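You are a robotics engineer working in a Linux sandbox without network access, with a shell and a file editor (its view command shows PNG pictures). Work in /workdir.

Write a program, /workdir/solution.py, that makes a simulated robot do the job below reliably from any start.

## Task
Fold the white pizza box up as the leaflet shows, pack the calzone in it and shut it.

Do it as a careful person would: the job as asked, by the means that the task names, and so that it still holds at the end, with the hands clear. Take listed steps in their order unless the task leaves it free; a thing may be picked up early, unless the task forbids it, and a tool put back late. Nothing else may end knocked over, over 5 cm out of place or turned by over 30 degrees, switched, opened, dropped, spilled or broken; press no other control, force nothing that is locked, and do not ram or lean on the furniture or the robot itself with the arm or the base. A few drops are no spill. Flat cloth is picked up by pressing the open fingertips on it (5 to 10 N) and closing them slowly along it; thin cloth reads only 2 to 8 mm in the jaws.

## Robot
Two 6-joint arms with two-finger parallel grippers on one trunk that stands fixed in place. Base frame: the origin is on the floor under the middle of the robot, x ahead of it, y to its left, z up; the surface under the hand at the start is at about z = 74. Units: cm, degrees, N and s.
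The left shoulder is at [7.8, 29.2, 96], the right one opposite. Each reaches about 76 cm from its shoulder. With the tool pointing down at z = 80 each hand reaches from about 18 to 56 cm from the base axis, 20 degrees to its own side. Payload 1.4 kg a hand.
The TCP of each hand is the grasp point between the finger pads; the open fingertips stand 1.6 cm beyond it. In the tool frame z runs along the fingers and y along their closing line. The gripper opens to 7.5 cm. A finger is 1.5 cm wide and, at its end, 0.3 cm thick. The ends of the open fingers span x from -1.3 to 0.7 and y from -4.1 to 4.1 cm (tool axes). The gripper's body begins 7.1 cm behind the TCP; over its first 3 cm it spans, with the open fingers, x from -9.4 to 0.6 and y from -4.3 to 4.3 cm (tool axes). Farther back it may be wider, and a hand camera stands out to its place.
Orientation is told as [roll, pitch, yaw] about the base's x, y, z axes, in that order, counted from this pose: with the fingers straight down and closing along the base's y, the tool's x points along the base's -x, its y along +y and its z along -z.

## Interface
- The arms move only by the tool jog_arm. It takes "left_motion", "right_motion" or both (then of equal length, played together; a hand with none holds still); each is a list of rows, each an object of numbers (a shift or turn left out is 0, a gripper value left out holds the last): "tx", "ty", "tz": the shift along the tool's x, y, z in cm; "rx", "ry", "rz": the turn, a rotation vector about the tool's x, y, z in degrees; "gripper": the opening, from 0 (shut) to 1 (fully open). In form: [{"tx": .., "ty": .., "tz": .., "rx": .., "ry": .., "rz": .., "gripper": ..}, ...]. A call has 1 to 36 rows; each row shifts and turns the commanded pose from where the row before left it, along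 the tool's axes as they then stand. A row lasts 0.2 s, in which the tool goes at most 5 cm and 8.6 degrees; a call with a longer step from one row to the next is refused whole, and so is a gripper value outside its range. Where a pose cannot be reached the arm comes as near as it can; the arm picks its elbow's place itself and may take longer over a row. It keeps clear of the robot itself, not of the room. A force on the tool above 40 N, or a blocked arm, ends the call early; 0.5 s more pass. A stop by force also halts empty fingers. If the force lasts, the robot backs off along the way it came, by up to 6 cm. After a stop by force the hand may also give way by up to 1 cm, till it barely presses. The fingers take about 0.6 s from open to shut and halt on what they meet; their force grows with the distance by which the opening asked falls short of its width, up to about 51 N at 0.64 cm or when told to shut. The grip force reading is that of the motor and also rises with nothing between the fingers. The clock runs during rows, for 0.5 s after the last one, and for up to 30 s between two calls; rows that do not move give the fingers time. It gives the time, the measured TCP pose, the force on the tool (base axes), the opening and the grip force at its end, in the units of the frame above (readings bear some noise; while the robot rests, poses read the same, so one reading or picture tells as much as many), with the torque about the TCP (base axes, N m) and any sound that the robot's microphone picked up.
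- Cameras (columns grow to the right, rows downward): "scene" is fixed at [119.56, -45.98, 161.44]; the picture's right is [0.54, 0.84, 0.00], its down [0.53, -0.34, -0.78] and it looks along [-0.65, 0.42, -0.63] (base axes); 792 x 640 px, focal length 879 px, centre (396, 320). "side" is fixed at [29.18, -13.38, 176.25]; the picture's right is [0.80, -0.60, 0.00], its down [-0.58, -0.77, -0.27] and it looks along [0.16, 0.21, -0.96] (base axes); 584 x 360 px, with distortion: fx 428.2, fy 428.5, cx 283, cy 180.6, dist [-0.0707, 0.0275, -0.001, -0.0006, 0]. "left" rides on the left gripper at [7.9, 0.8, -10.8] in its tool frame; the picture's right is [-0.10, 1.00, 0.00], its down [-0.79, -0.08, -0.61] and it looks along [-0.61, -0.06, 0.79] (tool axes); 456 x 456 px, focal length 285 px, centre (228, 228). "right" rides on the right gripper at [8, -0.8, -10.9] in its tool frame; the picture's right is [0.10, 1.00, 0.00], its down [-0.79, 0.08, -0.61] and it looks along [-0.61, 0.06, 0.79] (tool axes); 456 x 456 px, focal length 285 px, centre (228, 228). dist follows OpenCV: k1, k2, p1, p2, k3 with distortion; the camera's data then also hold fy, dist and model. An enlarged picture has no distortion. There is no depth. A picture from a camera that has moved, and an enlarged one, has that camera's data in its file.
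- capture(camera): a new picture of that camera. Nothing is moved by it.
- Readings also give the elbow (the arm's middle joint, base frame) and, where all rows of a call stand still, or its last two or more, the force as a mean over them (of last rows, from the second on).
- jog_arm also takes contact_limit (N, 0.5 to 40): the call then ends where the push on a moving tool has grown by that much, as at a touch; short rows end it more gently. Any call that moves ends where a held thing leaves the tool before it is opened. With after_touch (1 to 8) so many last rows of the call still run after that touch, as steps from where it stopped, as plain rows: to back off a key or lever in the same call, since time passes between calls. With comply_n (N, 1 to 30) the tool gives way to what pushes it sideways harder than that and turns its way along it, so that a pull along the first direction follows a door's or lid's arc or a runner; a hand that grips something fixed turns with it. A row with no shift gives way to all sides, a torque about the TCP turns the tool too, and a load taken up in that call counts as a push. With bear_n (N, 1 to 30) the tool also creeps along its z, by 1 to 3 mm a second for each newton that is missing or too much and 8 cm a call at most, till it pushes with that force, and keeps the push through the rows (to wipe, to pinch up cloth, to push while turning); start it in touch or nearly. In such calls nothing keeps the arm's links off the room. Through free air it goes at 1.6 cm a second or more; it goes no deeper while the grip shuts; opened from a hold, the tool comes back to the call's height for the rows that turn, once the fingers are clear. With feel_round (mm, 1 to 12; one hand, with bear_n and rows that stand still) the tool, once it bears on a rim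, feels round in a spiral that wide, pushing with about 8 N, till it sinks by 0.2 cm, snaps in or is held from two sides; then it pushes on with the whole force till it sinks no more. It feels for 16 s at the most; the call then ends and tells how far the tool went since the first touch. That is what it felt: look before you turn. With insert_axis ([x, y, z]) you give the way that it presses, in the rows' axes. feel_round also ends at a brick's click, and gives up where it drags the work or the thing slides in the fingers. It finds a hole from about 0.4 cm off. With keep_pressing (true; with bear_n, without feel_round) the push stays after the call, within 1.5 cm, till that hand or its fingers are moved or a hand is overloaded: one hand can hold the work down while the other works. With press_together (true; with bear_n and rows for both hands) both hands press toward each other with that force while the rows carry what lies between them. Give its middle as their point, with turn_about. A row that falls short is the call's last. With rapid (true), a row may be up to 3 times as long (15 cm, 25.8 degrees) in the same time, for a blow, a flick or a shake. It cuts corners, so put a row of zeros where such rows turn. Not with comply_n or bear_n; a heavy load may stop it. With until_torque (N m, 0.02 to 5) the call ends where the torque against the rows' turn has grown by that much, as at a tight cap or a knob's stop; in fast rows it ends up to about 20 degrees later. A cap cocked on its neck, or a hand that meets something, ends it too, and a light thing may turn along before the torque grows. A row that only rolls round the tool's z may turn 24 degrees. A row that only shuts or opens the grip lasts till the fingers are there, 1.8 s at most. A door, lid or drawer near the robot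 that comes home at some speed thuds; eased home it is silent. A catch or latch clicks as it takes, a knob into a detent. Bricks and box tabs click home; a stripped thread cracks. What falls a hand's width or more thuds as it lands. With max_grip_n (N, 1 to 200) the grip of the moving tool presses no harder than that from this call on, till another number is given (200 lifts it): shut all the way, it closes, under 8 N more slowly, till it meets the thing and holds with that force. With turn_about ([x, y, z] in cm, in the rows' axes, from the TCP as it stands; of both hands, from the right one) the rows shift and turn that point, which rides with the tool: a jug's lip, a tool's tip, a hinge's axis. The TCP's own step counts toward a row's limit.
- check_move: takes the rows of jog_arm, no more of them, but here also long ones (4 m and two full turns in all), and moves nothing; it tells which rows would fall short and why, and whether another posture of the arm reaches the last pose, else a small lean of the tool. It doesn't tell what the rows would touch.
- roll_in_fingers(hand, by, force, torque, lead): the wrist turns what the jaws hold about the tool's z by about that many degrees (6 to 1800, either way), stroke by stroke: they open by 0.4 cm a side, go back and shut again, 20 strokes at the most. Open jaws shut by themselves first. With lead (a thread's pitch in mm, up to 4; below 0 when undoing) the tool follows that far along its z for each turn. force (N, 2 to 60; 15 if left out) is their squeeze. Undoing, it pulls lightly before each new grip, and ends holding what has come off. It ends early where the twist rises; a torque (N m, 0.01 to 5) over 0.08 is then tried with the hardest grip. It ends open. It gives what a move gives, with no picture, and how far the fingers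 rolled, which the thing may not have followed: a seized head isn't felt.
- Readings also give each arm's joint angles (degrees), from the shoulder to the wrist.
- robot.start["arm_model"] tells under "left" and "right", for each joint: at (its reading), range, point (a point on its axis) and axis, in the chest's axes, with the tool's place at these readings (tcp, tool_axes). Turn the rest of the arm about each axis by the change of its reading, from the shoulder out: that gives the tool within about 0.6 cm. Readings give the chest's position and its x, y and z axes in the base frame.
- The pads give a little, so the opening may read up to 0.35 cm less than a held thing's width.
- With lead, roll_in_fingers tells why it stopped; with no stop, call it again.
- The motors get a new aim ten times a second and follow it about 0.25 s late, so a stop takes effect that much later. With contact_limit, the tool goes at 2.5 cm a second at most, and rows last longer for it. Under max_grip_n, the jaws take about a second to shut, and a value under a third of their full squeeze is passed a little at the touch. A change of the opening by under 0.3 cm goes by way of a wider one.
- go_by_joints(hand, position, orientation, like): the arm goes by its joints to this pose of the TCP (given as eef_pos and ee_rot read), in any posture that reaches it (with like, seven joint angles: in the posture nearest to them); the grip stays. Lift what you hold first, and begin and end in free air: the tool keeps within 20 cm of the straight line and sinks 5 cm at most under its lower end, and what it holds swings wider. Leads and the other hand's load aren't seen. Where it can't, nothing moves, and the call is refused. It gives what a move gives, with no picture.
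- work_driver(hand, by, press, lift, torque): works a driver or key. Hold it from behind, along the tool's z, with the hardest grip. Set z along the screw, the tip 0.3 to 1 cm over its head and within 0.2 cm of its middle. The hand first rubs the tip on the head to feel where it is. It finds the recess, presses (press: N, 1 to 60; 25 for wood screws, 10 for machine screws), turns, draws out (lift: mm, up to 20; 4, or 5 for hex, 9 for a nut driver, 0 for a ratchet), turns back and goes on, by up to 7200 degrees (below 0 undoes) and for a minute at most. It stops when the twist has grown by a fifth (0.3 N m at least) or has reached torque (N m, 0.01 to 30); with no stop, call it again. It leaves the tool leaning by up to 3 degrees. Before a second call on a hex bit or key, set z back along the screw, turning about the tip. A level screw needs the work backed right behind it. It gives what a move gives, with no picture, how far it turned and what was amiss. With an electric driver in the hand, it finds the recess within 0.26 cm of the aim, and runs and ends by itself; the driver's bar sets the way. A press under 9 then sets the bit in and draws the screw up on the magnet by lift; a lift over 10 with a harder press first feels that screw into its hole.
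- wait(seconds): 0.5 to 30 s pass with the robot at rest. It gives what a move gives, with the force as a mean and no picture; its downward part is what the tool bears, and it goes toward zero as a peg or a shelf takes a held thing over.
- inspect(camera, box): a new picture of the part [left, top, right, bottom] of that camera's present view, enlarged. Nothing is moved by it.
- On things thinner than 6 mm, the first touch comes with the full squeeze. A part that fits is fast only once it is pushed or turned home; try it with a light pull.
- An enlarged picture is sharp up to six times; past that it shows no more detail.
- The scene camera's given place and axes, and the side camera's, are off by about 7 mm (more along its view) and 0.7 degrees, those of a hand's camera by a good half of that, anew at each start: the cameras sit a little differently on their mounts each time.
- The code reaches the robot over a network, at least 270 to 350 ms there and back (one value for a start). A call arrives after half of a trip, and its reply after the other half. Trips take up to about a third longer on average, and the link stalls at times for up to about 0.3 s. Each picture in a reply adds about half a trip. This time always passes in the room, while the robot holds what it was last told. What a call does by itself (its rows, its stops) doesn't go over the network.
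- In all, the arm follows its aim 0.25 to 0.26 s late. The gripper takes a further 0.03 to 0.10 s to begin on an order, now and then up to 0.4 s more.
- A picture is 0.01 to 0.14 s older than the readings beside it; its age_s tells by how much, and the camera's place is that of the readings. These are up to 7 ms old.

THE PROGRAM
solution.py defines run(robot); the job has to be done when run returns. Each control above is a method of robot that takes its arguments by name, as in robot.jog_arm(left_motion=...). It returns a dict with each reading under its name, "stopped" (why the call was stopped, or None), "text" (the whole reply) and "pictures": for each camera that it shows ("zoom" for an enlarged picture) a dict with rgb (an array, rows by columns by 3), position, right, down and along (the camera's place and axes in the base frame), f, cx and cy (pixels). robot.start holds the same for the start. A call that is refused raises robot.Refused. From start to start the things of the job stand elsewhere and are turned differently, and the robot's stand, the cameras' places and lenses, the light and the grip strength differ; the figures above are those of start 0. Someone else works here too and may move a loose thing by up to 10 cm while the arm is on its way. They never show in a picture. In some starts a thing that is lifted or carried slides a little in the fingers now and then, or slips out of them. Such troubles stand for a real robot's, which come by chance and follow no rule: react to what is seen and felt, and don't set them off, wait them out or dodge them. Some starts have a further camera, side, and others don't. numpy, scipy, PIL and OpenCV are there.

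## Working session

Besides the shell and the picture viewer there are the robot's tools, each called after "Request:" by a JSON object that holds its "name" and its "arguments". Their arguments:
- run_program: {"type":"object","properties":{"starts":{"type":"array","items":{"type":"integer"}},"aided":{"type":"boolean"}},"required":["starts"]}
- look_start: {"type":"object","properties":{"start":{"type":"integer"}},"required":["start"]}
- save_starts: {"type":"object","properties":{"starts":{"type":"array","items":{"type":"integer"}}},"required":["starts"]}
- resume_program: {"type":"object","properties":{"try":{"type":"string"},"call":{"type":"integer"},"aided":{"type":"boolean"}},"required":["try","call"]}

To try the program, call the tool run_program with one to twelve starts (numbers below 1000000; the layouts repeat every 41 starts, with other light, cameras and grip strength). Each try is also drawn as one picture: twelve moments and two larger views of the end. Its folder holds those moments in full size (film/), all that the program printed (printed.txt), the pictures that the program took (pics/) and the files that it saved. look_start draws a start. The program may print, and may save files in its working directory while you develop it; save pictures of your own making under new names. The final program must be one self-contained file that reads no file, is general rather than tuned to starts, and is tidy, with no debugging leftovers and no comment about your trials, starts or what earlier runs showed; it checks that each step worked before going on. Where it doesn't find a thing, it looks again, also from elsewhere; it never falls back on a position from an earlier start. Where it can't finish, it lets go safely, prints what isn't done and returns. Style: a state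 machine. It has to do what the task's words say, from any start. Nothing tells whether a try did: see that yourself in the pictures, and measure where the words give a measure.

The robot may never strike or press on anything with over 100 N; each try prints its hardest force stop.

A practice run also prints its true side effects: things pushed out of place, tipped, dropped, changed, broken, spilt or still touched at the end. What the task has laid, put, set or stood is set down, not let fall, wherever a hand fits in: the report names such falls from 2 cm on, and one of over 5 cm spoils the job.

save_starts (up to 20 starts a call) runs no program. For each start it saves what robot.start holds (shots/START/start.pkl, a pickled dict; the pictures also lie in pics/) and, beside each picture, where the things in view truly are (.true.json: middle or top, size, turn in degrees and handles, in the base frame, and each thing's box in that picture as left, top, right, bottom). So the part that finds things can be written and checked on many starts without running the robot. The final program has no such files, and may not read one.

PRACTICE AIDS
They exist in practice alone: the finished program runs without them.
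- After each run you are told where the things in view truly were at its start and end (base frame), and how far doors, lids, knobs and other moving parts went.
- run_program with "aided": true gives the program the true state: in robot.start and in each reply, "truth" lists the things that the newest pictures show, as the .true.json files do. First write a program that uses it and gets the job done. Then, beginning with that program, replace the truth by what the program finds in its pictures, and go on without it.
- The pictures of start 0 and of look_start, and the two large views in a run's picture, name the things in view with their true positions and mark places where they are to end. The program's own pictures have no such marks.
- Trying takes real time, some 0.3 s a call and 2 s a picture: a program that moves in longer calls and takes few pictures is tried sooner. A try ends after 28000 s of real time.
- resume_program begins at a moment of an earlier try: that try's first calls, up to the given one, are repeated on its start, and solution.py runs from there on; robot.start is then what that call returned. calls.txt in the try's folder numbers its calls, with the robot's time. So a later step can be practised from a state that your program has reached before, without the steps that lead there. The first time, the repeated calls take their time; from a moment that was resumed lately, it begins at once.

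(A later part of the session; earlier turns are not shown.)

```bash
cd /workdir && cat src/g_folds.py src/d_hands.py
```

```text
# ---------------------------------------------------------------- strokes on the card

HEEL_TILT = 26


def ray(out, fold, degrees):
    """The way that a panel points from its crease when it is folded so far."""
    degrees = np.asarray(degrees, float)[..., None]
    return out * cos(degrees) + fold * sin(degrees)


def pinch_ways(box, name, places=(0, -3, 3)):
    """One fingertip presses on the card while the other pinches a flat panel's edge up, which breaks its crease."""
    hinge, out, _ = box.crease(name)
    along = np.cross(out, Z)
    rolls = np.array([-3, -3, -3, -3, 0, 15, 30, 45, 45, 45, 0])
    rises = np.array([HOVER, 2, 0, 0, 0, 0, 0, 0, 0.5, 2.5, HOVER])
    forces = -Z * np.array([0, 0, 0, 18, 18, 18, 18, 18, 0, 0, 0])[:, None]
    tips, axes, cost = [], [], []
    for place, tilt, flip in itertools.product(places, range(-40, 41, 10), (1, -1)):
        upright = tool(leaning(along, tilt), out * flip)
        middle = hinge + along * place + out * (width(name) + 0.6 - JAWS / 2) + Z * 0.75 * abs(sin(tilt))
        inner = middle - out * JAWS / 2 + Z * CARD / 2
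        rolled = turn(along, np.maximum(rolls, 0) * (rises < HOVER))
        tips.append(inner + apply(rolled, middle - inner) + Z * rises[:, None] + out * np.r_[[0] * 9, 1, 2][:, None])
        axes.append(turn(along, rolls) @ upright)
        cost.append((tilt / 25) ** 2 + (place / 5) ** 2)
    return Ways(np.array(tips), np.array(axes), np.full(len(rolls), JAWS), forces, np.array(cost))


def sweep_ways(box, name, top, most_lap, push=5, places=(0, -3, 3)):
    """Shut fingers take the raised edge of a panel up on their flank, and then over its crease with their tip."""
    hinge, out, _ = box.crease(name)
    edge, begin = width(name), box.angles[name]
    axes = attitudes((15, 25, 35, 45, 55))
    wedge = overhang(axes, -out)
    axes, wedge = axes[wedge > 0], wedge[wedge > 0]
    angles = np.r_[[begin] * 4, np.arange(begin, top - 8, 13), min(top, 171)]
    rays, normals = ray(out, Z, angles), ray(out, Z, angles + 90)
    flank = np.maximum(angles, 90 - wedge[:, None])
    facing = ray(out, Z, flank + 90)
    lap = np.clip(edge * sin(begin) - 0.45 - bulge(axes, -Z), 0.3, most_lap)[:, None] + 0 * angles
    tips = hinge + rays * edge - ray(out, Z, flank) * lap[..., None] - normals * CARD / 2
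    tips = tips - facing * bulge(axes[:, None], facing)[..., None]
    tips[:, :4] += out * np.array([1.8, 1.8, 1.3, 0.3])[:, None] + Z * np.array([HOVER - 1, 2, 0, 0])[:, None]
    forces = normals * np.interp(angles, (begin, begin + 20), (1, push))[:, None]
    forces = (forces - rays * np.interp(angles, (35, 80), (2.0, 0))[:, None]) * (np.arange(len(angles)) > 3)[:, None]
    tips = tips + (np.cross(out, Z) * np.array(places)[:, None])[:, None, None]
    cost = ((wedge - 10) / 15) ** 2 + (lean_of(axes) / 45) ** 2 + (np.array(places)[:, None] / 5) ** 2
    return Ways(tips.reshape(-1, len(forces), 3), np.tile(axes, (len(places), 1, 1))[:, None], np.zeros(len(forces)),
                forces, cost.ravel())


def ear_ways(box, name, top=158, push=2.0):
    """A fingertip leans the side wall out, so that the ear will not dig in, and takes the ear round low down."""
    side = PANELS[name].parent
    hinge, out, fold = box.folded({side: min(box.angles[side], 79)}).crease(name)
    up = np.cross(out, fold) * np.sign(np.cross(out, fold)[2])
    angles = np.r_[[min(box.angles[name], 60)] * 3, np.linspace(min(box.angles[name], 60), top, 11), top, top]
    backs = np.r_[2.2, 2.2, 1.6, [0] * 11, 1.5, 2.5]
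    normals, rays = ray(out, fold, angles + 90), ray(out, fold, angles)
    contact = hinge + rays * 4.4 + up * 1.5
    contact[:, 2] = TABLE + np.maximum(contact[:, 2] - TABLE - 0.3, 1.2) + np.r_[HOVER, 2.5, [0] * 12, 0.5, HOVER - 1]
    base = attitudes((0, 15, 30, 45), 8, 12)[:, None]
    wanted = np.interp(angles, (60, 100, 130), (-18, -12, 0))
    tilt = np.zeros((len(base), len(angles)))
    spindles = np.cross(-up, normals)
    for _ in range(4):
        axes = Rotation.from_rotvec(np.radians(tilt)[..., None].reshape(-1, 1) * np.tile(spindles, (len(base), 1)))
        axes = axes.as_matrix().reshape(tilt.shape + (3, 3)) @ base
        tilt = np.maximum(tilt + wanted - overhang(axes, normals), 0)
    behind = CARD / 2 + backs + bulge(axes, normals) + 3.8 * np.tan(np.radians(np.maximum(-overhang(axes, normals), 0)))
    tips = contact - normals * behind[..., None] + Z * bulge(axes, -Z)[..., None]
    forces = normals * push * (backs == 0)[:, None]
    cost = (lean_of(axes).max(1) / 40) ** 2 + (tilt.max(1) / 40) ** 2
    cost += (np.minimum(overhang(axes, normals), 0) ** 2).mean(1) / 12 ** 2
    foot, outward, _ = box.crease(side)
    spread = foot + out * 5.5 + np.r_[Z * np.array([[HOVER], [3.7]]) - outward * 2.6, [ray(outward, Z, 68) * 4, Z * HOVER - outward]]
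    spread = spread - outward * (bulge(axes[:, -1:], outward)[..., None] + CARD / 2) * np.array([0, 0, 1, 1])[:, None]
    return Ways(np.concatenate([spread, tips], 1), np.concatenate([axes[:, [-1] * 4], axes], 1), np.zeros(len(angles) + 4),
                np.r_[outward * np.array([0, 0, 1.5, 0])[:, None], forces], cost)


def inner_edge(box, wall, top, inner):
    """The middle of the inner wall's edge, with the three front creases folded so far."""
    axes, shift = box.folded({'front wall': wall, 'wall top': top, 'inner wall': inner}).frame('inner wall')
    return shift + axes @ [0, -20.37, -CARD / 2]


def raise_ways(box, places=(0, -3, 3)):
    """Shut fingers wedge in deep under the inner wall and lift the front wall by it."""
    wall, top, inner = (box.angles[name] for name in FRONT)
    stages = [(wall, top, inner)] * 4 + [(wall, top + 5, max(inner + 5, 39 - top))]
    stages += [(angle, top + 10, max(inner + 10, np.interp(angle, (0, 22), (34, 50)) - top))
               for angle in (6, 13, 22, 35, 50, 65, 80, 92) if angle > wall + 3]
    walls, slopes = np.array(stages)[:, 0], np.sum(stages, 1)
    axes = attitudes((15, 25, 35, 45, 55))
    wedge = overhang(axes, box.v)
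    axes, wedge = axes[wedge > 8], wedge[wedge > 8]
    flank = np.maximum(slopes, 90 - wedge[:, None])
    facing = ray(-box.v, Z, flank + 90)
    edges = np.array([inner_edge(box, *stage) for stage in stages])
    lap = (edges[:, 2] - TABLE - 0.5 - bulge(axes, -Z)[:, None]) / sin(np.minimum(flank, 90))
    tips = edges - ray(-box.v, Z, flank) * np.minimum(lap, 4.0)[..., None]
    tips -= facing * bulge(axes[:, None], facing)[..., None]
    tips[:, :4] += -box.v * np.array([1.8, 1.8, 1.3, 0.3])[:, None] + Z * np.array([HOVER, 2, 0, 0])[:, None]
    forces = ray(-box.v, Z, walls + 110) * np.interp(walls, (0, 13), (2, 4.5))[:, None]
    forces[:5] = 0
    tips = tips + (box.u * np.array(places)[:, None])[:, None, None]
    cost = ((wedge - 22) / 15) ** 2 + (lean_of(axes) / 45) ** 2 + (np.array(places)[:, None] / 5) ** 2
    return Ways(tips.reshape(-1, len(forces), 3), np.tile(axes, (len(places), 1, 1))[:, None], np.zeros(len(forces)),
                forces, cost.ravel())


# The leading fingertip's v and height, the lean of the tool, the opening, and the push inward and downward.
ROLL = [(-9.0, 7.8, 26, 4.1, 1.5, 0), (-7.0, 7.6, 26, 4.1, 2, 0), (-6.0, 6.3, 26, 4.5, 3, 3), (-5.6, 5.3, 18, 4.0, 3, 3),
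        (-6.0, 4.2, 10, 3.4, 3, 3), (-6.8, 3.2, 4, 2.5, 3, 3), (-7.7, 2.5, 0, 1.5, 3, 3), (-8.3, 2.2, 0, 0, 2, 2),
        (-8.7, 2.0, 0, 0, 0, 10)]
# If the inner wall hangs over already, the trailing finger pushes the front wall upright first.
OVERHUNG = [(-9.8, 13.5, 28, 7, 0, 0), (-9.8, 10, 28, 7, 0, 0), (-9.6, 7.4, 28, 7, 0, 0), (-8.0, 7.3, 28, 7, 1, 0),
            (-5.6, 7.3, 28, 7, 3, 0), (-3.5, 7.4, 28, 7, 3, 0), (-5.6, 6.1, 26, 4.9, 3, 2)]


def roll_ways(box, wider):
    """One finger rolls the inner wall over the ears and down; then the other closes in on the front wall.

    The hand works near one end of the wall and is tilted, so that its heel comes down on the other end at last.
    """
    flank = max(box.angles['front wall'] + box.bend, 80)
    touch = inner_edge(box, *(box.angles[name] for name in FRONT)) - ray(-box.v, Z, flank) * 2.3
    clear = touch - ray(-box.v, Z, flank + 90) * 2.2
    rows = [((point - box.middle) @ box.v, point[2] - TABLE, *ROLL[0][2:4], 0, 0)
            for point in (clear + Z * 5, clear + Z * 2, clear, touch)] + ROLL
    vs, heights, leans, gaps, inward, downward = np.transpose(OVERHUNG + ROLL[3:] if box.bend > 75 else rows)
    closing, gaps = ray(box.v, Z, leans), gaps + wider * ((downward > 0) & (gaps > 0))
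    tips = box.at(0, vs, heights) - closing * gaps[:, None] / 2
    return Ways(np.array([tips + box.u * 5 * s for s in (1, -1)]),
                np.array([tool(leaning(box.v, leans), -closing * s) @ turn(Y, HEEL_TILT) for s in (1, -1)]),
                gaps, box.v * inward[:, None] - Z * downward[:, None], np.zeros(2))


def spots_on(box, us, vs, best, more=()):
    us, vs = np.array(list(itertools.product(us, vs)) + list(more)).T
    return pin_ways(box.at(us, vs, CARD), (np.hypot(us - best[0], vs - best[1]) / 8) ** 2)


def middle_of(box):
    return box.at(np.array([-5, 5]), 0)


def pinch(box, name):
    hinge, out, _ = box.crease(name)
    ways = pinch_ways(box, name)
    ways = clear_of(ways, [box.blocks(carried_by(name))] * len(ways.gaps), 0.8)
    return Stroke(box, ways, None, carried_by(name), (), hinge + out * np.array([[-2], [width(name) + 1]]))


def side_sweep(box, name, top, lap):
    s = PANELS[name].out[0]
    return Stroke(box, sweep_ways(box, name, top, lap), spots_on(box, [s, -s, -3 * s], [-5, 0, 5], (-2 * s, 0)),
                  carried_by(name), (), middle_of(box))


def ear_sweep(box, name):
    side = PANELS[name].parent
    s, e = PANELS[side].out[0], PANELS[name].out[1]
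    pins = spots_on(box, [-4.5, 0, 4.5], [-5 * e, 0, 4 * e], (0, 0), [(-4 * s, 12 * e), (-4, -12 * e), (4, -12 * e)])
    return Stroke(box, ear_ways(box, name), pins, carried_by(side), (), middle_of(box))


def front_pins(box):
    return spots_on(box, [-4, 0, 4], [1, 3, 5], (0, 2))


def front_raise(box):
    touched = FRONT + ['left front ear', 'right front ear']
    return Stroke(box, raise_ways(box), front_pins(box), touched, (), middle_of(box))


def front_roll(box, wider=0.0):
    touched = FRONT + ['left front ear', 'right front ear', 'left side', 'right side']
    borne = np.array([np.r_[middle_of(box), [box.at(-6 * s, -7)]] for s in (1, -1)])
    return Stroke(box, roll_ways(box, wider), front_pins(box), touched, (), borne)


def uprighting(box, name):
    return Stroke(box, carry_ways([box], name, 102), None, carried_by(name), (), middle_of(box))


def lid_sweep(box, name, top, lap):
    out = PANELS[name].out
    middle = PANELS[name].hinge - out * 9.5
    spots = [(middle + out * a + np.cross(out, Z) * b)[:2] for a in (-3, 0, 1.5) for b in (-4, 0, 4)]
    pins = spots_on(box, [], [], middle[:2], spots)
    return Stroke(box, sweep_ways(box, name, top, lap), pins, [name], (), box.at(*np.array([middle, PANELS[name].hinge]).T))


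def lid_stages(box, slopes):
    """The box with its lid at these slopes: the back wall rises first, then the lid's own crease gives."""
    wall, lid = box.angles['back wall'], box.angles['lid']
    return [box.folded({'back wall': min(slope - lid, 90), 'lid': max(lid, slope - 90)})
            for slope in np.maximum(slopes, wall + lid)]


def hoist_ways(box, top=58):
    """The jaws take a standing wing and lift the lid by it; the wing turns between the pads."""
    slopes = np.maximum(np.r_[0, 0, 0, np.linspace(0, top, 7)[1:], top, top], box.slope)
    stages = lid_stages(box, slopes)
    gaps = np.r_[3, 3, [0] * 7, 2.5, 2.5]
    tips, axes, cost = [], [], []
    for side, far, first, last, flip in itertools.product(SIDES, (21.5, 24), range(-40, 21, 15), range(-20, 31, 10), (1, -1)):
        frames = [stage.frame(f'{side} lid wing') for stage in stages]
        poses = np.array([tool(leaning(box.v, lean), normal[:, 2] * flip) for lean, (normal, _) in
                          zip(np.interp(slopes, (0, top), (first, last)), frames)])
        way = np.array([shift + normal @ [10.2 * SIDES[side], far, 0] for normal, shift in frames])
        way[0] += Z * (HOVER - 1)
        way[-1] -= poses[-1][:, 2] * 4
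        tips.append(way)
        axes.append(poses)
        cost.append((first / 35) ** 2 + (last / 60) ** 2)
    ways = Ways(np.array(tips), np.array(axes), gaps, np.zeros((len(slopes), 3)), np.array(cost))
    return clear_of(ways, [stage.blocks(['left lid wing', 'right lid wing']) for stage in stages], 0)


# The slope of the lid, the force that holds it down, the angle of its flap, the force that holds that in, and
# how far the fingertip reaches down past the flap's edge.
TUCK = np.array([(155, 1.2, 0, 0, 1.7), (155, 1.2, 0, 0.5, 1.7), (155, 1.5, 75, 2, 1.7), (155, 2, 88, 3, 1.7),
                 (155, 2.5, 100, 3.5, 1.7), (155, 3, 111, 4, 1.7), (158, 3, 110, 4, 1.4), (161, 3, 110, 4, 1.2),
                 (164, 3, 109, 4, 1), (167, 5, 0, 4, 0), (171, 6, 0, 3, 0), (174, 6, 0, 0, 0), (178, 6, 0, 0, 0),
                 (180, 6, 0, 0, 0)])
BENT, TUCKED = 9, 11


def push_ways(box):
    """Shut fingers come from behind the lid and push it shut, with their flank on its edge and then with their tip."""
    begin = box.slope
    slopes = np.r_[[begin] * 3, np.arange(begin, TUCK[0, 0] - 4, 10), TUCK[:1, 0], TUCK[:, 0]]
    edges = np.array([shift + axes @ [0, 31.79, -CARD / 2] for axes, shift in
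                      (stage.frame('lid') for stage in lid_stages(box, slopes))])
    axes = attitudes((15, 25, 35, 45, 55))
    wedge = overhang(axes, -box.v)
    axes, wedge = axes[wedge > 10], wedge[wedge > 10]
    flank = np.maximum(slopes, 90 - wedge[:, None])
    facing = ray(box.v, Z, flank + 90)
    tips = edges - ray(box.v, Z, flank) * np.minimum(edges[:, 2:] - TABLE - 1.2, 3.5)
    tips -= facing * bulge(axes[:, None], facing)[..., None]
    behind = np.maximum((box.outline('lid flap') @ box.v).max() + 2.2 - tips[:, 0] @ box.v, 3)
    tips[:, :3] += box.v * (behind[:, None] * [1, 1, 0] + [0.5, 0, 1.2])[..., None] + Z * np.array([8, 0, 0])[:, None]
    forces = ray(box.v, Z, slopes + 90) * np.r_[0, 0, 0, 0, [1.2] * (len(slopes) - len(TUCK) - 4), TUCK[:, 1]][:, None]
    cost = ((wedge - 30) / 25) ** 2 + (lean_of(axes) / 45) ** 2
    return clear_of(Ways(tips, axes[:, None], np.zeros(len(forces)), forces, cost), [box.blocks()] * 2)


def tuck_ways(box):
    """Shut fingertips back the front wall while the lid comes over; then they are a shoehorn for its flap.

    They move along with the flap's edge, which would stick on their flank rather than slide.
    """
    slopes, _, angles, pushes, laps = TUCK[:BENT].T
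    axes = attitudes((15, 25, 35, 45), 12, 18)
    wedge = overhang(axes, box.v)
    axes, wedge = axes[(wedge > 5) & (wedge < 28)], wedge[(wedge > 5) & (wedge < 28)]
    stages = [stage.folded({'lid flap': max(angle, box.angles['lid flap'])}) for stage, angle in zip(lid_stages(box, slopes), angles)]
    edges = np.array([shift + turned @ [0, 36.25, -CARD / 2] for turned, shift in (stage.frame('lid flap') for stage in stages)])
    tips = edges + (box.v * np.tan(np.radians(wedge))[:, None, None] - Z) * laps[:, None]
    tips[:, 0] -= box.v * 1.5
    backing = box.at(0, np.array([-13.5, -12.3, -9.9, -9.4, -11.5]), [10.5, 3.2, 3.2, 3.2, 6.5]) + 0 * tips[:, :1]
    leaving = tips[:, -1:] - axes[:, None, :, 2] * np.array([0, 0.4, 2, 4, 6])[:, None]
    tips = np.concatenate([backing, tips, leaving], 1) - box.v * bulge(axes, box.v)[:, None, None]
    forces = ray(box.v, Z, 15) * np.r_[[0] * 5, TUCK[:, 3]][:, None]
    cost = ((wedge - 14) / 12) ** 2 + (lean_of(axes) / 45) ** 2 + 2.5 * (axes[..., 0] @ box.v) ** 2
    coming = [block for stage in lid_stages(box, np.linspace(105, slopes[0], 8)) for block in stage.blocks(firm_of(['lid']))]
    return clear_of(Ways(tips, axes[:, None], np.zeros(len(forces)), forces, cost), [[]] * 3 + [coming], 0.8)


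def hoist(box):
    return Stroke(box, hoist_ways(box), spots_on(box, [-4, 0, 4], [-4, -1, 2], (0, -1)), carried_by('lid'), (),
                  middle_of(box), lid_stages(box, [65])[0].blocks())


def shut(box):
    return Stroke(box, push_ways(box), tuck_ways(box), carried_by('lid'), (), middle_of(box),
                  box.blocks(FRONT))


def press(box):
    """Shut fingers come down on the lid and take it all the way shut."""
    ways = pin_ways(box.at(np.array([0, -3, 3]), -5.5, 5.6), (0, 0.3, 0.3))
    rise = 14.6 * sin(min(box.slope, 180))
    ways = ways._replace(tips=ways.tips[:, -1:] + Z * np.array([rise + 5, rise + 2, rise / 2, 0])[:, None],
                         forces=-Z * np.array([0, 0, 4, 10])[:, None])
    return Stroke(box, ways, None, NAMES, box.blocks(), middle_of(box))


BOARD = 1.2
# Where the calzone lies: the middle of its underside, and the bearing of its length.
Lie = namedtuple('Lie', 'foot yaw')


def calzone_block(calzone):
    return Block(calzone.foot + Z * 1.5, turn(Z, calzone.yaw), np.array([6.2, 2.8, 1.5]))


def pick_ways(calzone):
    """The jaws come down on both long sides of the calzone, and lift it."""
    choices = np.array(list(itertools.product((0, -1.5, 1.5), (0, -12, 12, -24, 24), range(-60, 61, 10), range(-24, 25, 6), (0, 180))))
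    place, skew, tilt, lean, flip = choices.T
    axes = turn(Z, calzone.yaw + skew) @ turn(X, lean) @ turn(Y, tilt) @ turn(Z, flip) @ DOWN
    low = 0.35 + JAWS / 2 * np.abs(axes[:, 2, 1]) + 0.75 * np.abs(axes[:, 2, 0])
    tips = calzone.foot + level(calzone.yaw) * place[:, None] + Z * low[:, None] + axes[..., 2] * [0.8, 0.8, 0]
    back = unit(Z - axes[..., 2])
    tips = np.stack([tips + back * 7.5, tips + back * 3, tips, tips + back * 8], 1)
    cost = (place / 2) ** 2 + (skew / 14) ** 2 + (tilt / 45) ** 2 + (lean / 9) ** 2
    return Ways(tips, axes[:, None], np.full(4, JAWS), np.zeros((4, 3)), cost)


def put_ways(box, grip, calzone):
    """The calzone, which lay there when it was gripped so, goes down on the base in any direction."""
    rolls = turn(Z, np.arange(0, 360, 10))
    spots = box.at(0, np.array([0, -1.2, 1.2]), CARD)
    tips = spots[:, None] + apply(rolls, grip.tip - calzone.foot)
    tips = tips[:, :, None] + Z * np.array([11, 2, 0, 0, 9.5])[:, None]
    axes = np.tile(rolls @ grip.axes, (len(spots), 1, 1))[:, None]
    return Ways(tips.reshape(-1, 5, 3), axes, np.array([5.5, 5.5, 5.5, JAWS, JAWS]), np.zeros((5, 3)),
                np.repeat([0, 0.5, 0.5], len(rolls)))


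# ---------------------------------------------------------------- moving the hands

# The point between the fingertips, the tool's axes, the opening, the force to press with and the spot that presses.
Pose = namedtuple('Pose', 'tip axes gap force spot', defaults=[FINGERTIPS])
FULL_GRIP = 200
SLIPPED = 'left the tool'


def between(a, b, share):
    axes = a.axes @ from_vector(to_vector(a.axes.T @ b.axes) * share)
    return Pose(a.tip + (b.tip - a.tip) * share, axes, b.gap, a.force + (b.force - a.force) * share, b.spot)


def tcp(tip, axes):
    return tip - TIP * axes[..., 2]


class Hands:
    """Takes the fingertips along paths in the room, allowing for the arms' errors and their give."""

    def __init__(self, robot):
        self.robot, self.reply, self.clicks = robot, robot.start, 0
        self.arms = {hand: Arm(robot.start, hand) for hand in HANDS}
        self.aim, self.goal = {}, {}
        for hand in HANDS:
            self.settle(hand, self.opening(hand))

    def note(self, reply):
        if 'left_joint angles' in reply:
            self.reply = reply
        self.clicks += sum(line.count('click') for line in reply['text'].splitlines() if line.startswith('heard'))
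        return reply

    def read(self, hand):
        return self.arms[hand].angles(self.reply[f'{hand}_joint angles'])

    def joints(self, hand):
        return self.read(hand) + self.arms[hand].error(self.read(hand))

    def pose(self, hand):
        return self.arms[hand].pose(self.joints(hand))

    def opening(self, hand):
        return self.reply[f'{hand}_grip_width']

    def shells(self, hand):
        return self.arms[hand].shells(self.joints(hand), self.opening(hand), self.goal[hand].force)

    def settle(self, hand, gap=None):
        """Take the place where a free hand has come to rest as the one that it is told to be at."""
        self.aim[hand] = self.arms[hand].pose(self.read(hand))
        self.goal[hand] = Pose(*self.pose(hand), self.goal[hand].gap if gap is None else gap, NO_FORCE)

    def wait(self, seconds):
        for part in np.diff(np.r_[np.arange(0, seconds, 30), seconds]):
            self.note(self.robot.wait(seconds=float(max(part, 0.5))))

    def play(self, paths, pace=3.0, **options):
        """Take one hand or both through lists of poses, at up to pace cm a row. Tells why they stopped short."""
        last = {hand: self.goal[hand] for hand in paths}
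        steps = {hand: [] for hand in paths}
        for poses in zip(*paths.values()):
            count = max(self.rows_for(last[hand], pose, pace) for hand, pose in zip(paths, poses))
            for hand, pose in zip(paths, poses):
                steps[hand] += [between(last[hand], pose, k / count) for k in range(1, count + 1)]
                last[hand] = pose
        rows = self.rows(steps)
        self.goal.update(last)
        for first in range(0, len(rows[next(iter(rows))]), 36):
            reply = self.note(self.robot.jog_arm(
                **{f'{hand}_motion': rows[hand][first:first + 36] for hand in rows}, **options))
            trouble = reply['stopped'] or ('out of reach' if 'out of reach' in reply['text'] else None)
            if trouble:
                for hand in paths:
                    self.settle(hand, self.opening(hand))
                return trouble
        return None

    def move(self, hand, path, pace=3.0, **options):
        trouble = self.play({hand: path}, pace, **options)
        if trouble and SLIPPED in trouble:
            trouble = self.play({hand: path[-1:]}, pace, **options)
        if trouble and SLIPPED not in trouble:
            raise Trouble(f'the {hand} hand was stopped: {trouble}')

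    def track(self, paths, most=8.0, pace=1.5, free=NO_FORCE, jam=np.inf, **options):
        """Follow paths against a load, pushing the harder (by up to most N) the more the fingertips lag.

        Along the direction free the paths' own force is kept. Gives False, at once, where a hand is held back by more
        than jam cm.
        """
        across = np.eye(3) - np.outer(free, free)
        extra, lags = dict.fromkeys(paths, NO_FORCE), {}
        for poses in zip(*paths.values()):
            for _ in range(3):
                trouble = self.play({hand: [pose._replace(force=pose.force + extra[hand])]
                                     for hand, pose in zip(paths, poses)}, pace, **options)
                if trouble and SLIPPED not in trouble:
                    raise Trouble(f'a hand was stopped: {trouble}')
                for hand, pose in zip(paths, poses):
                    lags[hand] = across @ (pose.tip - self.pose(hand)[0])
                    push = extra[hand] + 0.7 * np.linalg.solve(self.arms[hand].give(self.joints(hand)), lags[hand])
                    push = across @ push
                    extra[hand] = push * min(1, most / (np.linalg.norm(push) + 1e-9))
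                if max(map(np.linalg.norm, lags.values())) < 0.55:
                    break
            if any(np.linalg.norm(lags[hand]) > jam and lags[hand] @ pose.force > 0 for hand, pose in zip(paths, poses)):
                return False
        return True

    @staticmethod
    def rows_for(a, b, pace):
        shift = max(np.linalg.norm(b.tip - a.tip), np.linalg.norm(tcp(b.tip, b.axes) - tcp(a.tip, a.axes)))
        swing = np.linalg.norm(to_vector(a.axes.T @ b.axes))
        return int(max(shift / pace, swing / min(8, 3.5 * pace), np.linalg.norm(b.force - a.force) / 4)) + 1

    def command(self, hand, pose):
        arm = self.arms[hand]
        return Pose(*arm.pose(arm.told(arm.solve(pose.tip, pose.axes)[0], pose.force, pose.spot)), pose.gap, NO_FORCE)

    def rows(self, steps):
        rows = {hand: [] for hand in steps}
        aims = {hand: [self.command(hand, pose) for pose in poses] for hand, poses in steps.items()}
        for poses in zip(*aims.values()):
            begin = {hand: Pose(*self.aim[hand], 0, NO_FORCE) for hand in steps}
            count = max(self.rows_for(begin[hand], pose, 4.8) for hand, pose in zip(steps, poses))
            for hand, pose in zip(steps, poses):
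                for k in range(1, count + 1):
                    (tip, axes), new = self.aim[hand], between(begin[hand], pose, k / count)
                    step = np.r_[axes.T @ (tcp(new.tip, new.axes) - tcp(tip, axes)), to_vector(axes.T @ new.axes),
                                 np.clip(pose.gap / JAWS, 0, 1)]
                    rows[hand].append(dict(zip(('tx', 'ty', 'tz', 'rx', 'ry', 'rz', 'gripper'), step.round(4).tolist())))
                    self.aim[hand] = new.tip, new.axes
        return rows
```

```bash
cd /workdir && cat src/e_plan.py; ls runs/095_start262 | head -30; cat runs/095_start262/trace.txt | cut -c1-170 | head -70
```

```text
# ---------------------------------------------------------------- planning

BEAM = Block(np.array([2.3, 0, 82.0]), np.eye(3), np.array([14.3, 43, 3.0]))
MAST = Block(np.array([-1.0, 0, 110.0]), np.eye(3), np.array([5, 5, 25.0]))
COLUMN = 8.5
ARM_ROOM = 1.5
ON_HAND = FINGER_BALLS + len(PALM)
# Ways to do one stroke: tips[way, moment], axes[way, moment], gaps[moment], forces[moment] and cost[way].
Ways = namedtuple('Ways', 'tips axes gaps forces cost')
ASIDE = np.r_[level(np.arange(0, 360, 45)), [Z]]
BULKY = FINGER_BALLS + np.array([4, 5, 8, 9, 10, 11, 13])


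class Plan:
    """One of the ways, as one arm would take it."""

    def __init__(self, cost, arm, ways, q, balls):
        self.cost, self.arm, self.hand, self.ways, self.q, self.balls = cost, arm, arm.name, ways, q, balls

    @cached_property
    def path(self):
        return [Pose(*pose) for pose in zip(*self.arm.pose(self.q), self.ways.gaps, self.ways.forces)]

    @cached_property
    def shells(self):
        return self.arm.shells(self.q, self.ways.gaps, self.ways.forces)


def block_gap(points, blocks):
    """The distance of each point from the nearest block."""
    gap = np.full(points.shape[:-1], 99.0)
    for block in blocks:
        beyond = np.abs((points - block.middle) @ block.axes) - block.half
        gap = np.minimum(gap, np.linalg.norm(np.maximum(beyond, 0), axis=-1) + np.minimum(beyond.max(-1), 0))
    return gap


def trunk_gap(balls):
    return (block_gap(balls, [BEAM, MAST]) - RADII - 1.0)[..., :-2].min(-1)


def clearance(balls, things, card, swept=()):
    """By how much an arm has more room than it needs: from the robot, the table, other things and the card.

    The fingers alone may come near the swept card.
    """
    room = np.minimum(block_gap(balls, card), block_gap(balls, things) - 1.0) - RADII
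    room = np.minimum(room, trunk_gap(balls)[..., None])
    body = np.minimum(block_gap(balls, swept), balls[..., 2] - TABLE) - RADII - 0.4
    own = np.linalg.norm(balls[..., :ON_HAND, None, :] - balls[..., None, -7:, :], axis=-1) - RADII[:ON_HAND, None]
    return np.minimum(np.minimum(room.min(-1), body[..., FINGER_BALLS:].min(-1)), own.min((-1, -2)) - 5.5)


def clear_of(ways, cards, spare=0.3):
    """Those of the ways on which the hand stays clear of the card, which is given as blocks for each moment."""
    axes = np.broadcast_to(ways.axes, ways.tips.shape + (3,))
    balls = hand_balls(ways.tips, axes, ways.gaps)
    room = np.min([(block_gap(balls[:, k], card) - RADII[:ON_HAND]).min(-1) for k, card in enumerate(cards)], 0)
    good = room > spare
    return ways._replace(tips=ways.tips[good], axes=axes[good], cost=(ways.cost + np.maximum(1.3 - room, 0) ** 2)[good])


def leaning(toward, degrees):
    """The fingers' direction when their tips lean from straight down toward a level direction."""
    degrees = np.asarray(degrees, float)[..., None]
    return -Z * cos(degrees) + toward * sin(degrees)


def attitudes(leans, bearings=12, rolls=12):
    """Tool axes that lean by these angles to all sides, rolled all the way round."""
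    pointing = [leaning(level(b), lean) for lean in leans for b in np.arange(0, 360, 360 / bearings if lean else 360)]
    return tool(np.array(pointing)[:, None], level(np.arange(0, 360, 360 / rolls))).reshape(-1, 3, 3)


def lean_of(axes):
    return np.degrees(np.arccos(np.clip(-axes[..., 2, 2], -1, 1)))


def bulge(axes, direction):
    """How far the end of the shut fingers stands out from its middle in a direction."""
    x, y, _ = np.moveaxis(np.abs(apply(inverse(axes), direction)), -1, 0)
    return 0.75 * x + 0.3 * y


def overhang(axes, direction):
    """By how many degrees the flank of the shut fingers that faces this way draws back from their tip."""
    edges = unit([(0, 0.25, -1), (0, -0.25, -1), (-0.84, 0.25, -1), (-0.84, -0.25, -1)])
    return -np.degrees(np.arcsin((apply(inverse(axes), direction) @ edges.T).max(-1)))


def feasible(arm, ways, things, card, swept=(), most=40):
    """The best ways that one arm can take, as plans."""
    q, room = arm.solve(ways.tips, np.broadcast_to(ways.axes, ways.tips.shape + (3,)))
    room = np.where(np.abs(np.diff(q, axis=1)).max((1, 2), initial=0) < 60, room.min(1), -1)
    cost = ways.cost + 0.02 * np.maximum(14 - room, 0) ** 2
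    good = np.flatnonzero((room > 3) & np.isfinite(cost))
    good = good[np.argsort(cost[good])][:max(400, most)]
    balls = arm.balls(q[good], ways.gaps)
    clear = clearance(balls, things, card, swept).min(1, initial=9)
    told = arm.guarded(q[good][clear > 0], ways.gaps, ways.forces)
    clear[clear > 0] = np.minimum(clear[clear > 0], trunk_gap(told).min(1, initial=9) - 0.5)
    hardest = np.linalg.norm(ways.forces, axis=-1).argmax()
    strain = np.abs(arm.strain(q[good, hardest], ways.forces[hardest])).max(-1)
    cost = cost[good] + 0.4 * np.maximum(1.5 - clear, 0) ** 2 + 0.4 * np.maximum(strain - MOST_STRAIN + 2, 0) ** 2
    return [Plan(cost[k], arm, ways, q[good[k]], balls[k]) for k in np.argsort(cost) if clear[k] > 0][:most]


def crowding(gaps):
    """The cost of two arms coming this near."""
    return np.where(gaps > ARM_ROOM, 0.25 * np.maximum(4.5 - gaps, 0) ** 2, np.inf)


def best_pair(these, those, moments, extra=0.0):
    """The best two plans, one from each list, that keep the arms apart; the second's moments match the first's."""
    best = (np.inf, None, None)
    if not these or not those:
        return best
    a, b = (np.array([plan.balls[:, None, BULKY] for plan in plans]) for plans in (these, those))
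    costs = np.add.outer([plan.cost for plan in these], [plan.cost for plan in those]) + extra
    rough = np.min([arm_gap(a[:, None, k], b[:, moments[k]], RADII[BULKY])
                    for k in np.linspace(0, len(moments) - 1, 5).round().astype(int)], 0)
    least = costs + crowding(rough)
    for i, j in zip(*np.unravel_index(np.argsort(least, None)[:150], least.shape)):
        if least[i, j] + 0.3 >= best[0]:
            break
        cost = costs[i, j] + crowding(arm_gap(these[i].shells, those[j].shells[moments]).min())
        if cost < best[0]:
            best = (cost, these[i], those[j])
    return best


def route(arm, begin, end, gap, things, card, other, margin):
    """Joint angles that lead from one posture to another with this much room to spare, or None."""
    def legs(a, b):
        return a[..., None, :] + (b - a)[..., None, :] * np.linspace(0, 1, 14)[:, None]

    def room(q):
        shells = arm.shells(q, gap)
        balls = shells[..., 0, :, :]
        return np.min([clearance(balls, things, card), trunk_gap(shells[..., 1, :, :]), arm.outreach(q),
                       arm_gap(shells, other) - ARM_ROOM, balls[..., :FINGER_BALLS, 2].min(-1) - TABLE - 1], 0)

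    def free(a, b):
        a, b = np.broadcast_arrays(a, b)
        q = legs(a, b)
        tips = arm.pose(q)[0]
        need = margin
        for place, spare in zip(places, spares):
            need = np.minimum(need, spare - 0.3 + margin / 10 * np.linalg.norm(tips - place, axis=-1))
        return (room(q) >= need).all(-1)

    (places, attitude), spares = arm.pose(np.array([begin, end])), room(np.array([begin, end]))
    if spares[1] < -1:
        return None
    if free(begin, end):
        return [end]
    random = np.random.default_rng(0)
    for spread in (12, 25, 45):
        stops = begin + (end - begin) * random.uniform(-0.1, 1.1, (160, 1)) + random.normal(0, spread, (160, 6))
        stops = np.clip(stops - [0, spread / 2, 0, 0, 0, 0], *(arm.limits + [8, -8]).T)
        stops[:, 2] = np.maximum(stops[:, 2], 25)
        near, inside = arm.solve(places[:, None] + (ASIDE + Z) * spread / 4, attitude[:, None])
        stops = np.r_[stops, near[inside > 4]]
        stops = stops[room(stops) > 3]
        stops = stops[np.argsort(np.linalg.norm(stops - begin, axis=1) + np.linalg.norm(stops - end, axis=1))][:100]
        out, home = free(begin, stops), free(stops, end)
        if (out & home).any():
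            return [stops[out & home][0], end]
        for first in stops[out][:10]:
            onward = stops[home][:12][free(first, stops[home][:12])]
            if len(onward):
                return [first, onward[0], end]
    return None


def leaflet_blocks(place):
    """The leaflet's leaning sheet and the prop behind it."""
    axes, foot = turn(Z, place[2]), np.r_[place[:2], TABLE]
    return [Block(foot + axes @ [0, -2.5, 13.2], axes @ turn(X, -27), np.array([21, 0.4, 14.9])),
            Block(foot + axes @ [0, 4.8, 8], axes, np.array([21, 4.9, 8]))]


def board_blocks(place):
    """The serving board, and the calzone however it lies on it."""
    axes, foot = turn(Z, place[2]), np.r_[place[:2], TABLE]
    return [Block(foot, axes, np.array([10, 6, 1.2])), Block(foot, axes, np.array([6, 5, 4.2]))]


def floor_gap(points, block):
    """The distance of points from a block's footprint."""
    return block_gap(points, [block._replace(half=block.half * [1, 1, 0] + Z * 99)])


class Roads:
    """The places (x, y, yaw) that the box can be slid to, the effort that each takes, and the ways there.

    The room at a place is what the box has beyond a comfortable margin; it may fall short of that by TIGHT.
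    """
    STEP = np.array([2, 2, 4])
    EFFORT = np.array([0.1, 0.1, 0.04])
    TIGHT = 2.4

    def __init__(self, box, leaflet, board, on_table):
        start, self.angles = numbers_of(box)[:3], box.angles
        first = np.r_[(start[:2] - (18, -30)) // 2, 0].astype(int)
        places = start + (np.moveaxis(np.indices((26, 37, 90)), 0, -1) - first) * self.STEP
        floor = np.moveaxis(np.mgrid[-30:120, -80:90, TABLE:TABLE + 1], 0, -1)[:, :, 0]
        stand = Block(np.r_[leaflet[:2], TABLE], turn(Z, leaflet[2]), np.array([21, 9.5, 0]))
        plank, calzone = (floor_gap(floor, block) for block in board_blocks(board))
        middling = np.min([floor_gap(floor, stand) - 2, calzone - 2, 2 * (np.hypot(*floor.T[:2]).T - COLUMN - 2)], 0)
        rooms = np.float32([np.minimum(middling, plank - 1.6), middling,
                            np.minimum(middling, 2 * (floor_gap(floor, BEAM) - 1.5))])
        rim = (box.rim() - box.middle) @ inverse(turn(Z, places[0, 0, :, 2] - box.yaw))
        x, y = (np.int16(np.round(np.float32(places[..., k, None] - floor[0, 0, k]) + np.float32(rim[..., k]))) for k in (0, 1))
        middles = places * [1, 1, 0]
        room = np.min([rooms[np.digitize(rim[..., 2], (1.7, 3.5)), x, y].min(-1), on_table(middles) - 5,
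                       on_table(middles + level(places[..., 2] + 90) * 7) - 7], 0)
        free = room > min(room[tuple(first)] - 0.2, -self.TIGHT)
        self.places, self.room = places[free], room[free]
        numbers = np.where(free, np.cumsum(free).reshape(free.shape) - 1, -1)
        padded, links = np.pad(numbers, ((1, 1), (1, 1), (0, 0)), constant_values=-1), []
        for step in itertools.product((-1, 0, 1), repeat=3):
            ends = np.roll(padded, step, (0, 1, 2))[1:-1, 1:-1][free]
            effort = np.linalg.norm(step * self.STEP * self.EFFORT) * (1 + np.maximum(0.5 - self.room, 0) ** 2)
            links.append(np.c_[effort, ends, numbers[free]][ends >= 0])
        effort, *ends = np.concatenate(links).T
        graph = coo_matrix((effort, np.int32(ends)), shape=[free.sum()] * 2)
        self.efforts, self.before = dijkstra(graph, indices=numbers[tuple(first)], return_predecessors=True)

    def box(self, k):
        return Box(self.places[k], wrap(self.places[k, 2]), self.angles)

    def apart(self, box):
        """How far each place is from that of a box, as the effort of a straight move."""
        return np.linalg.norm(wrap(self.places - numbers_of(box)[:3]) * self.EFFORT, axis=1)

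    def to(self, goal):
        """The box at each stop on the way to the place nearest to a goal."""
        k, road = np.argmin(self.apart(goal) + 99 * np.isinf(self.efforts)), []
        while k >= 0:
            road, k = [self.box(k)] + road, self.before[k]
        return road
calls.txt
film
film.png
log.txt
pics
printed.txt
solution.py
start.pkl
state.pkl
trace.txt
views.pkl
45 break_crease l goal(3.0 -17.6 2.1) lag(-0.2 0.3 -0.1) rot(0 0 -0) f(0 0 0) w7.50 
46 break_crease l goal(3.0 -17.6 0.1) lag(0.1 0.1 0.4) rot(0 -1 0) f(0 0 -18) w7.48 
47 break_crease l goal(3.0 -16.6 2.8) lag(0.0 -0.3 1.2) rot(-2 1 0) f(0 0 -18) w4.18 
48 break_crease l goal(3.0 -19.6 8.6) lag(0.2 -0.1 0.3) rot(-0 -0 0) f(0 0 0) w7.50 
55 break_crease l goal(3.0 -17.5 2.1) lag(-0.2 -0.1 -0.5) rot(-0 0 -0) f(0 0 0) w7.50 
56 break_crease l goal(3.0 -17.5 0.1) lag(0.1 -0.1 0.3) rot(1 -0 0) f(0 0 -18) w7.50 
57 break_crease l goal(3.0 -16.6 2.8) lag(0.1 -1.2 2.3) rot(-4 1 0) f(0 0 -18) w1.02 
58 break_crease l goal(3.0 -19.5 8.6) lag(-0.0 -0.4 0.1) rot(0 -0 -0) f(0 0 0) w7.50 
65 break_crease l goal(3.0 -17.5 2.1) lag(-0.1 0.2 -0.7) rot(0 0 0) f(0 0 0) w7.50 
66 break_crease l goal(3.0 -17.5 0.1) lag(-0.0 -0.1 0.3) rot(1 -0 -0) f(0 0 -18) w7.48 
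67 break_crease l goal(3.0 -16.6 2.8) lag(0.0 0.3 0.5) rot(0 1 0) f(0 0 0) w4.17 stopped in row 15 (left hand): the held thing left the tool; the commanded pose is now th
68 break_crease l goal(3.0 -16.6 2.8) lag(0.3 -1.4 2.6) rot(-6 0 -0) f(0 0 -18) w0.03 
69 break_crease l goal(3.0 -19.5 8.6) lag(0.1 -2.5 5.8) rot(45 -0 0) f(0 0 0) w7.40 out of reach
70 recover l goal(2.9 -14.9 10.0) lag(1.5 -1.9 4.3) rot(-5 -0 -0) f(0 0 0) w7.45 
79 break_crease l goal(0.0 -17.5 2.1) lag(-0.4 0.2 -0.7) rot(-0 1 -0) f(0 0 0) w7.45 
80 break_crease l goal(0.0 -17.5 0.1) lag(0.2 -0.0 0.3) rot(0 -0 1) f(0 0 -18) w7.41 
81 break_crease l goal(0.0 -16.6 2.8) lag(0.1 0.2 0.6) rot(-0 -0 1) f(0 0 -18) w4.22 
82 break_crease l goal(0.0 -19.5 8.6) lag(0.2 -0.1 0.3) rot(0 -1 1) f(0 0 0) w7.50 
89 break_crease l goal(-10.8 0.0 2.3) lag(-0.1 -0.2 -0.2) rot(-1 0 -0) f(0 0 0) w7.50 
90 break_crease l goal(-10.8 0.0 0.3) lag(0.1 -0.1 0.2) rot(-0 -1 -0) f(0 0 -18) w7.48 
91 break_crease l goal(-9.8 0.0 3.0) lag(-0.0 -0.1 1.3) rot(-1 1 -0) f(0 0 -18) w3.55 
92 break_crease l goal(-12.8 0.0 8.8) lag(0.1 0.1 0.2) rot(0 -1 0) f(0 0 0) w7.46 
100 slide l goal(4.0 12.0 3.3) lag(-0.1 -0.0 -0.2) rot(0 -0 0) f(0 0 0) w0.00 r goal(4.0 -12.0 3.6) lag(-0.1 -0.2 -0.1) rot(-0 0 -0) f(0 0 0) w0.00 
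101 slide l goal(4.0 12.0 0.3) lag(0.1 -0.0 0.3) rot(-0 -0 0) f(0 0 -9) w0.00 r goal(4.0 -12.0 0.6) lag(0.2 0.3 0.3) rot(1 0 -1) f(0 0 -9) w0.00 
102 slide l goal(5.4 9.8 0.3) lag(0.3 -0.4 0.2) rot(-1 -1 0) f(2 -4 -9) w0.00 r goal(3.8 -14.1 0.6) lag(-0.1 -0.2 0.4) rot(0 0 -0) f(-0 -4 -9) w0.00 
103 slide l goal(4.9 6.9 0.3) lag(-0.1 -0.6 0.2) rot(-1 -0 1) f(-0 -5 -9) w0.00 r goal(1.6 -16.8 0.6) lag(-0.5 -0.6 0.3) rot(-1 1 -1) f(-3 -4 -9) w0.00 
104 slide l goal(4.9 6.9 0.3) lag(-0.0 -0.3 0.2) rot(-1 -0 0) f(-0 -6 -9) w0.00 r goal(1.6 -16.8 0.6) lag(-0.3 -0.3 0.3) rot(-1 0 -1) f(-3 -4 -9) w0.00 
105 slide l goal(5.5 5.0 0.3) lag(-0.3 0.5 0.1) rot(1 0 0) f(2 -6 -9) w0.00 r goal(2.2 -18.7 0.6) lag(-0.1 -0.0 0.3) rot(0 1 -0) f(0 -6 -9) w0.00 
106 slide l goal(5.5 5.0 0.3) lag(-0.3 0.4 0.2) rot(1 0 0) f(1 -6 -9) w0.00 r goal(2.2 -18.7 0.6) lag(-0.0 -0.0 0.3) rot(-0 1 -0) f(0 -6 -9) w0.00 
107 slide l goal(5.0 2.1 0.3) lag(-0.1 -0.0 0.2) rot(-0 -0 1) f(-1 -5 -9) w0.00 r goal(0.0 -21.4 0.6) lag(-0.2 -0.2 0.3) rot(-1 0 -1) f(-4 -5 -9) w0.00 
108 slide l goal(4.4 -0.9 0.3) lag(0.0 -0.2 0.2) rot(0 -0 1) f(0 0 0) w0.00 r goal(-2.1 -24.0 0.6) lag(-0.2 -0.1 0.3) rot(0 -0 -1) f(0 0 0) w0.00 out of reach
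109 recover l goal(4.4 -0.6 10.0) lag(1.9 1.5 2.3) rot(2 -5 0) f(0 0 0) w0.00 
110 recover r goal(-1.0 -24.3 10.0) lag(2.2 4.6 2.9) rot(14 -6 1) f(0 0 0) w0.00 
121 slide l goal(4.0 12.0 3.3) lag(-0.3 0.0 -0.4) rot(0 1 0) f(0 0 0) w0.00 r goal(4.1 -12.0 3.6) lag(-0.1 0.0 0.1) rot(-0 0 -0) f(0 0 0) w0.00 
122 slide l goal(4.0 12.0 0.3) lag(0.1 0.1 0.2) rot(0 -0 0) f(0 0 -9) w0.00 r goal(4.1 -12.0 0.6) lag(0.2 0.3 0.1) rot(1 0 -0) f(0 0 -9) w0.00 
123 slide l goal(3.0 13.7 0.3) lag(0.0 0.0 0.1) rot(-0 -0 0) f(-2 4 -9) w0.00 r goal(3.1 -10.3 0.6) lag(0.1 0.4 0.1) rot(1 0 -1) f(-2 4 -9) w0.00 
124 slide l goal(1.9 15.4 0.3) lag(0.0 -0.1 0.2) rot(-0 -1 0) f(-2 4 -9) w0.00 r goal(2.0 -8.6 0.6) lag(0.2 0.2 0.1) rot(-0 1 -1) f(-2 4 -9) w0.00 
125 slide l goal(2.6 18.1 0.3) lag(0.1 -0.0 0.2) rot(-0 -0 0) f(1 4 -9) w0.00 r goal(2.7 -5.9 0.6) lag(0.1 -0.1 0.1) rot(-0 1 -1) f(1 5 -9) w0.00 
126 slide l goal(3.2 20.9 0.3) lag(-0.1 -0.1 0.1) rot(-0 0 0) f(1 4 -9) w0.00 r goal(3.3 -3.1 0.6) lag(0.1 -0.3 0.2) rot(-1 1 -1) f(2 5 -9) w0.00 
127 slide l goal(3.9 23.6 0.3) lag(0.0 0.3 0.2) rot(0 0 1) f(1 4 -9) w0.00 r goal(4.0 -0.4 0.6) lag(0.1 0.0 0.2) rot(-0 1 -0) f(2 5 -9) w0.00 
128 slide l goal(3.9 23.6 8.8) lag(0.2 0.3 0.5) rot(0 -1 0) f(0 0 0) w0.00 r goal(4.0 -0.4 9.1) lag(0.3 0.3 0.8) rot(1 0 -1) f(0 0 0) w0.00 
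137 slide l goal(-4.6 5.0 3.3) lag(-0.1 -0.0 -0.3) rot(-0 0 0) f(0 0 0) w0.00 r goal(4.0 -12.0 3.5) lag(0.1 -0.3 -0.3) rot(-0 -0 -0) f(0 0 0) w0.00 
138 slide l goal(-4.6 5.0 0.3) lag(0.2 0.1 0.1) rot(0 -0 -0) f(0 0 -9) w0.00 r goal(4.0 -12.0 0.5) lag(0.1 0.4 0.3) rot(1 0 -0) f(0 0 -9) w0.00 
139 slide l goal(-5.6 6.7 0.3) lag(0.1 -0.0 0.1) rot(-0 -0 0) f(-2 4 -9) w0.00 r goal(2.9 -10.3 0.5) lag(0.1 0.4 0.2) rot(-0 -0 -0) f(-2 4 -9) w0.00 
140 slide l goal(-6.7 8.4 0.3) lag(0.1 -0.1 0.1) rot(-0 -0 -0) f(-2 4 -9) w0.00 r goal(1.9 -8.6 0.5) lag(0.1 0.2 0.2) rot(-0 0 -0) f(-2 5 -9) w0.00 
141 slide l goal(-6.0 11.1 0.3) lag(0.1 0.0 0.1) rot(0 -0 -0) f(1 4 -9) w0.00 r goal(2.5 -5.9 0.5) lag(0.0 -0.2 0.3) rot(-1 1 -0) f(1 6 -9) w0.00 
142 slide l goal(-5.3 13.9 0.3) lag(0.0 0.1 0.1) rot(0 0 0) f(1 4 -9) w0.00 r goal(3.2 -3.1 0.5) lag(-0.0 -0.3 0.3) rot(-1 1 -0) f(1 5 -9) w0.00 
143 slide l goal(-5.3 13.9 8.8) lag(0.3 0.3 0.6) rot(1 -0 0) f(0 0 0) w0.00 r goal(3.2 -3.1 9.0) lag(0.1 0.3 0.9) rot(0 0 -0) f(0 0 0) w0.00 
151 break_crease l goal(-10.8 3.0 2.3) lag(-0.0 -0.2 -0.2) rot(-1 0 -0) f(0 0 0) w7.46 
152 break_crease l goal(-10.8 3.0 0.3) lag(0.3 0.1 0.2) rot(0 -1 -0) f(0 0 -18) w7.45 
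153 break_crease l goal(-9.8 3.0 3.0) lag(-0.6 -0.1 1.9) rot(-1 2 -2) f(0 0 -18) w2.02 
154 break_crease l goal(-12.8 3.0 8.8) lag(0.0 -0.0 0.1) rot(0 -1 -1) f(0 0 0) w7.50 
161 break_crease l goal(-10.8 -0.0 2.2) lag(-0.2 -0.1 -0.1) rot(-0 0 -0) f(0 0 0) w7.50 
162 break_crease l goal(-10.8 -0.0 0.2) lag(0.3 0.1 0.2) rot(0 -1 0) f(0 0 -18) w7.46 
163 break_crease l goal(-9.8 -0.0 2.9) lag(-0.1 -0.0 1.2) rot(-0 1 -1) f(0 0 -18) w3.86 
164 break_crease l goal(-12.8 -0.0 8.7) lag(-0.0 0.0 0.2) rot(1 -1 -0) f(0 0 0) w7.50 
172 slide l goal(-4.0 12.0 3.3) lag(-0.0 -0.1 -0.2) rot(-0 0 0) f(0 0 0) w0.00 r goal(3.9 -12.1 3.8) lag(-0.1 -0.3 -0.2) rot(-0 0 0) f(0 0 0) w0.00 
173 slide l goal(-4.0 12.0 0.3) lag(0.0 0.1 0.2) rot(0 -0 0) f(0 0 -9) w0.00 r goal(3.9 -12.1 0.8) lag(0.0 0.3 0.4) rot(0 0 -0) f(0 0 -9) w0.00 
174 slide l goal(-5.0 13.7 0.3) lag(0.2 -0.2 0.2) rot(-0 -1 0) f(-2 4 -9) w0.00 r goal(2.9 -10.3 0.8) lag(0.2 0.2 0.3) rot(-0 -0 -1) f(-2 4 -9) w0.00 
175 slide l goal(-6.0 15.4 0.3) lag(0.1 -0.0 0.2) rot(-0 -0 0) f(-2 4 -9) w0.00 r goal(1.9 -8.6 0.8) lag(0.2 0.1 0.4) rot(-0 -0 -1) f(-2 4 -9) w0.00 
176 slide l goal(-8.7 16.2 0.3) lag(-0.5 -0.1 0.2) rot(0 0 0) f(-4 1 -9) w0.00 r goal(-0.8 -7.8 0.8) lag(-0.0 0.1 0.3) rot(-0 1 -0) f(-4 2 -9) w0.00 
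177 slide l goal(-11.4 16.9 0.3) lag(-0.1 -0.1 0.2) rot(0 -0 0) f(-4 1 -9) w0.00 r goal(-3.5 -7.1 0.8) lag(0.4 -0.0 0.2) rot(-1 0 -1) f(-4 2 -9) w0.00 
178 slide l goal(-13.3 17.9 0.3) lag(0.0 -0.1 0.3) rot(0 -1 0) f(-4 2 -9) w0.00 r goal(-7.1 -6.6 0.8) lag(0.1 0.1 0.4) rot(-1 0 -1) f(-4 2 -9) w0.00 
179 slide l goal(-13.3 17.9 8.8) lag(0.0 0.3 0.5) rot(1 -1 0) f(0 0 0) w0.00 r goal(-7.1 -6.6 9.3) lag(-0.0 0.3 0.7) rot(0 0 -0) f(0 0 0) w0.00 
187 break_crease l goal(10.9 -3.0 2.4) lag(-0.3 -0.1 -0.3) rot(-0 0 -0) f(0 0 0) w7.50 
188 break_crease l goal(10.9 -3.0 0.4) lag(-0.0 -0.2 0.4) rot(-1 1 1) f(0 0 -18) w7.48 
189 break_crease l goal(9.9 -3.0 3.1) lag(0.4 -0.1 1.8) rot(-2 -3 -0) f(0 0 -18) w2.52 
190 break_crease l goal(12.9 -3.0 8.9) lag(0.1 0.2 0.2) rot(0 0 -0) f(0 0 0) w7.50 
198 slide l goal(4.4 5.0 3.3) lag(-0.2 -0.1 -0.4) rot(-0 0 0) f(0 0 0) w0.00 r goal(3.9 -12.0 3.7) lag(0.0 -0.4 -0.4) rot(-1 -0 -0) f(0 0 0) w0.00 
199 slide l goal(4.4 5.0 0.3) lag(0.1 0.2 0.2) rot(0 -0 0) f(0 0 -9) w0.00 r goal(3.9 -12.0 0.7) lag(0.1 0.5 0.5) rot(1 0 -0) f(0 0 -9) w0.00 
```

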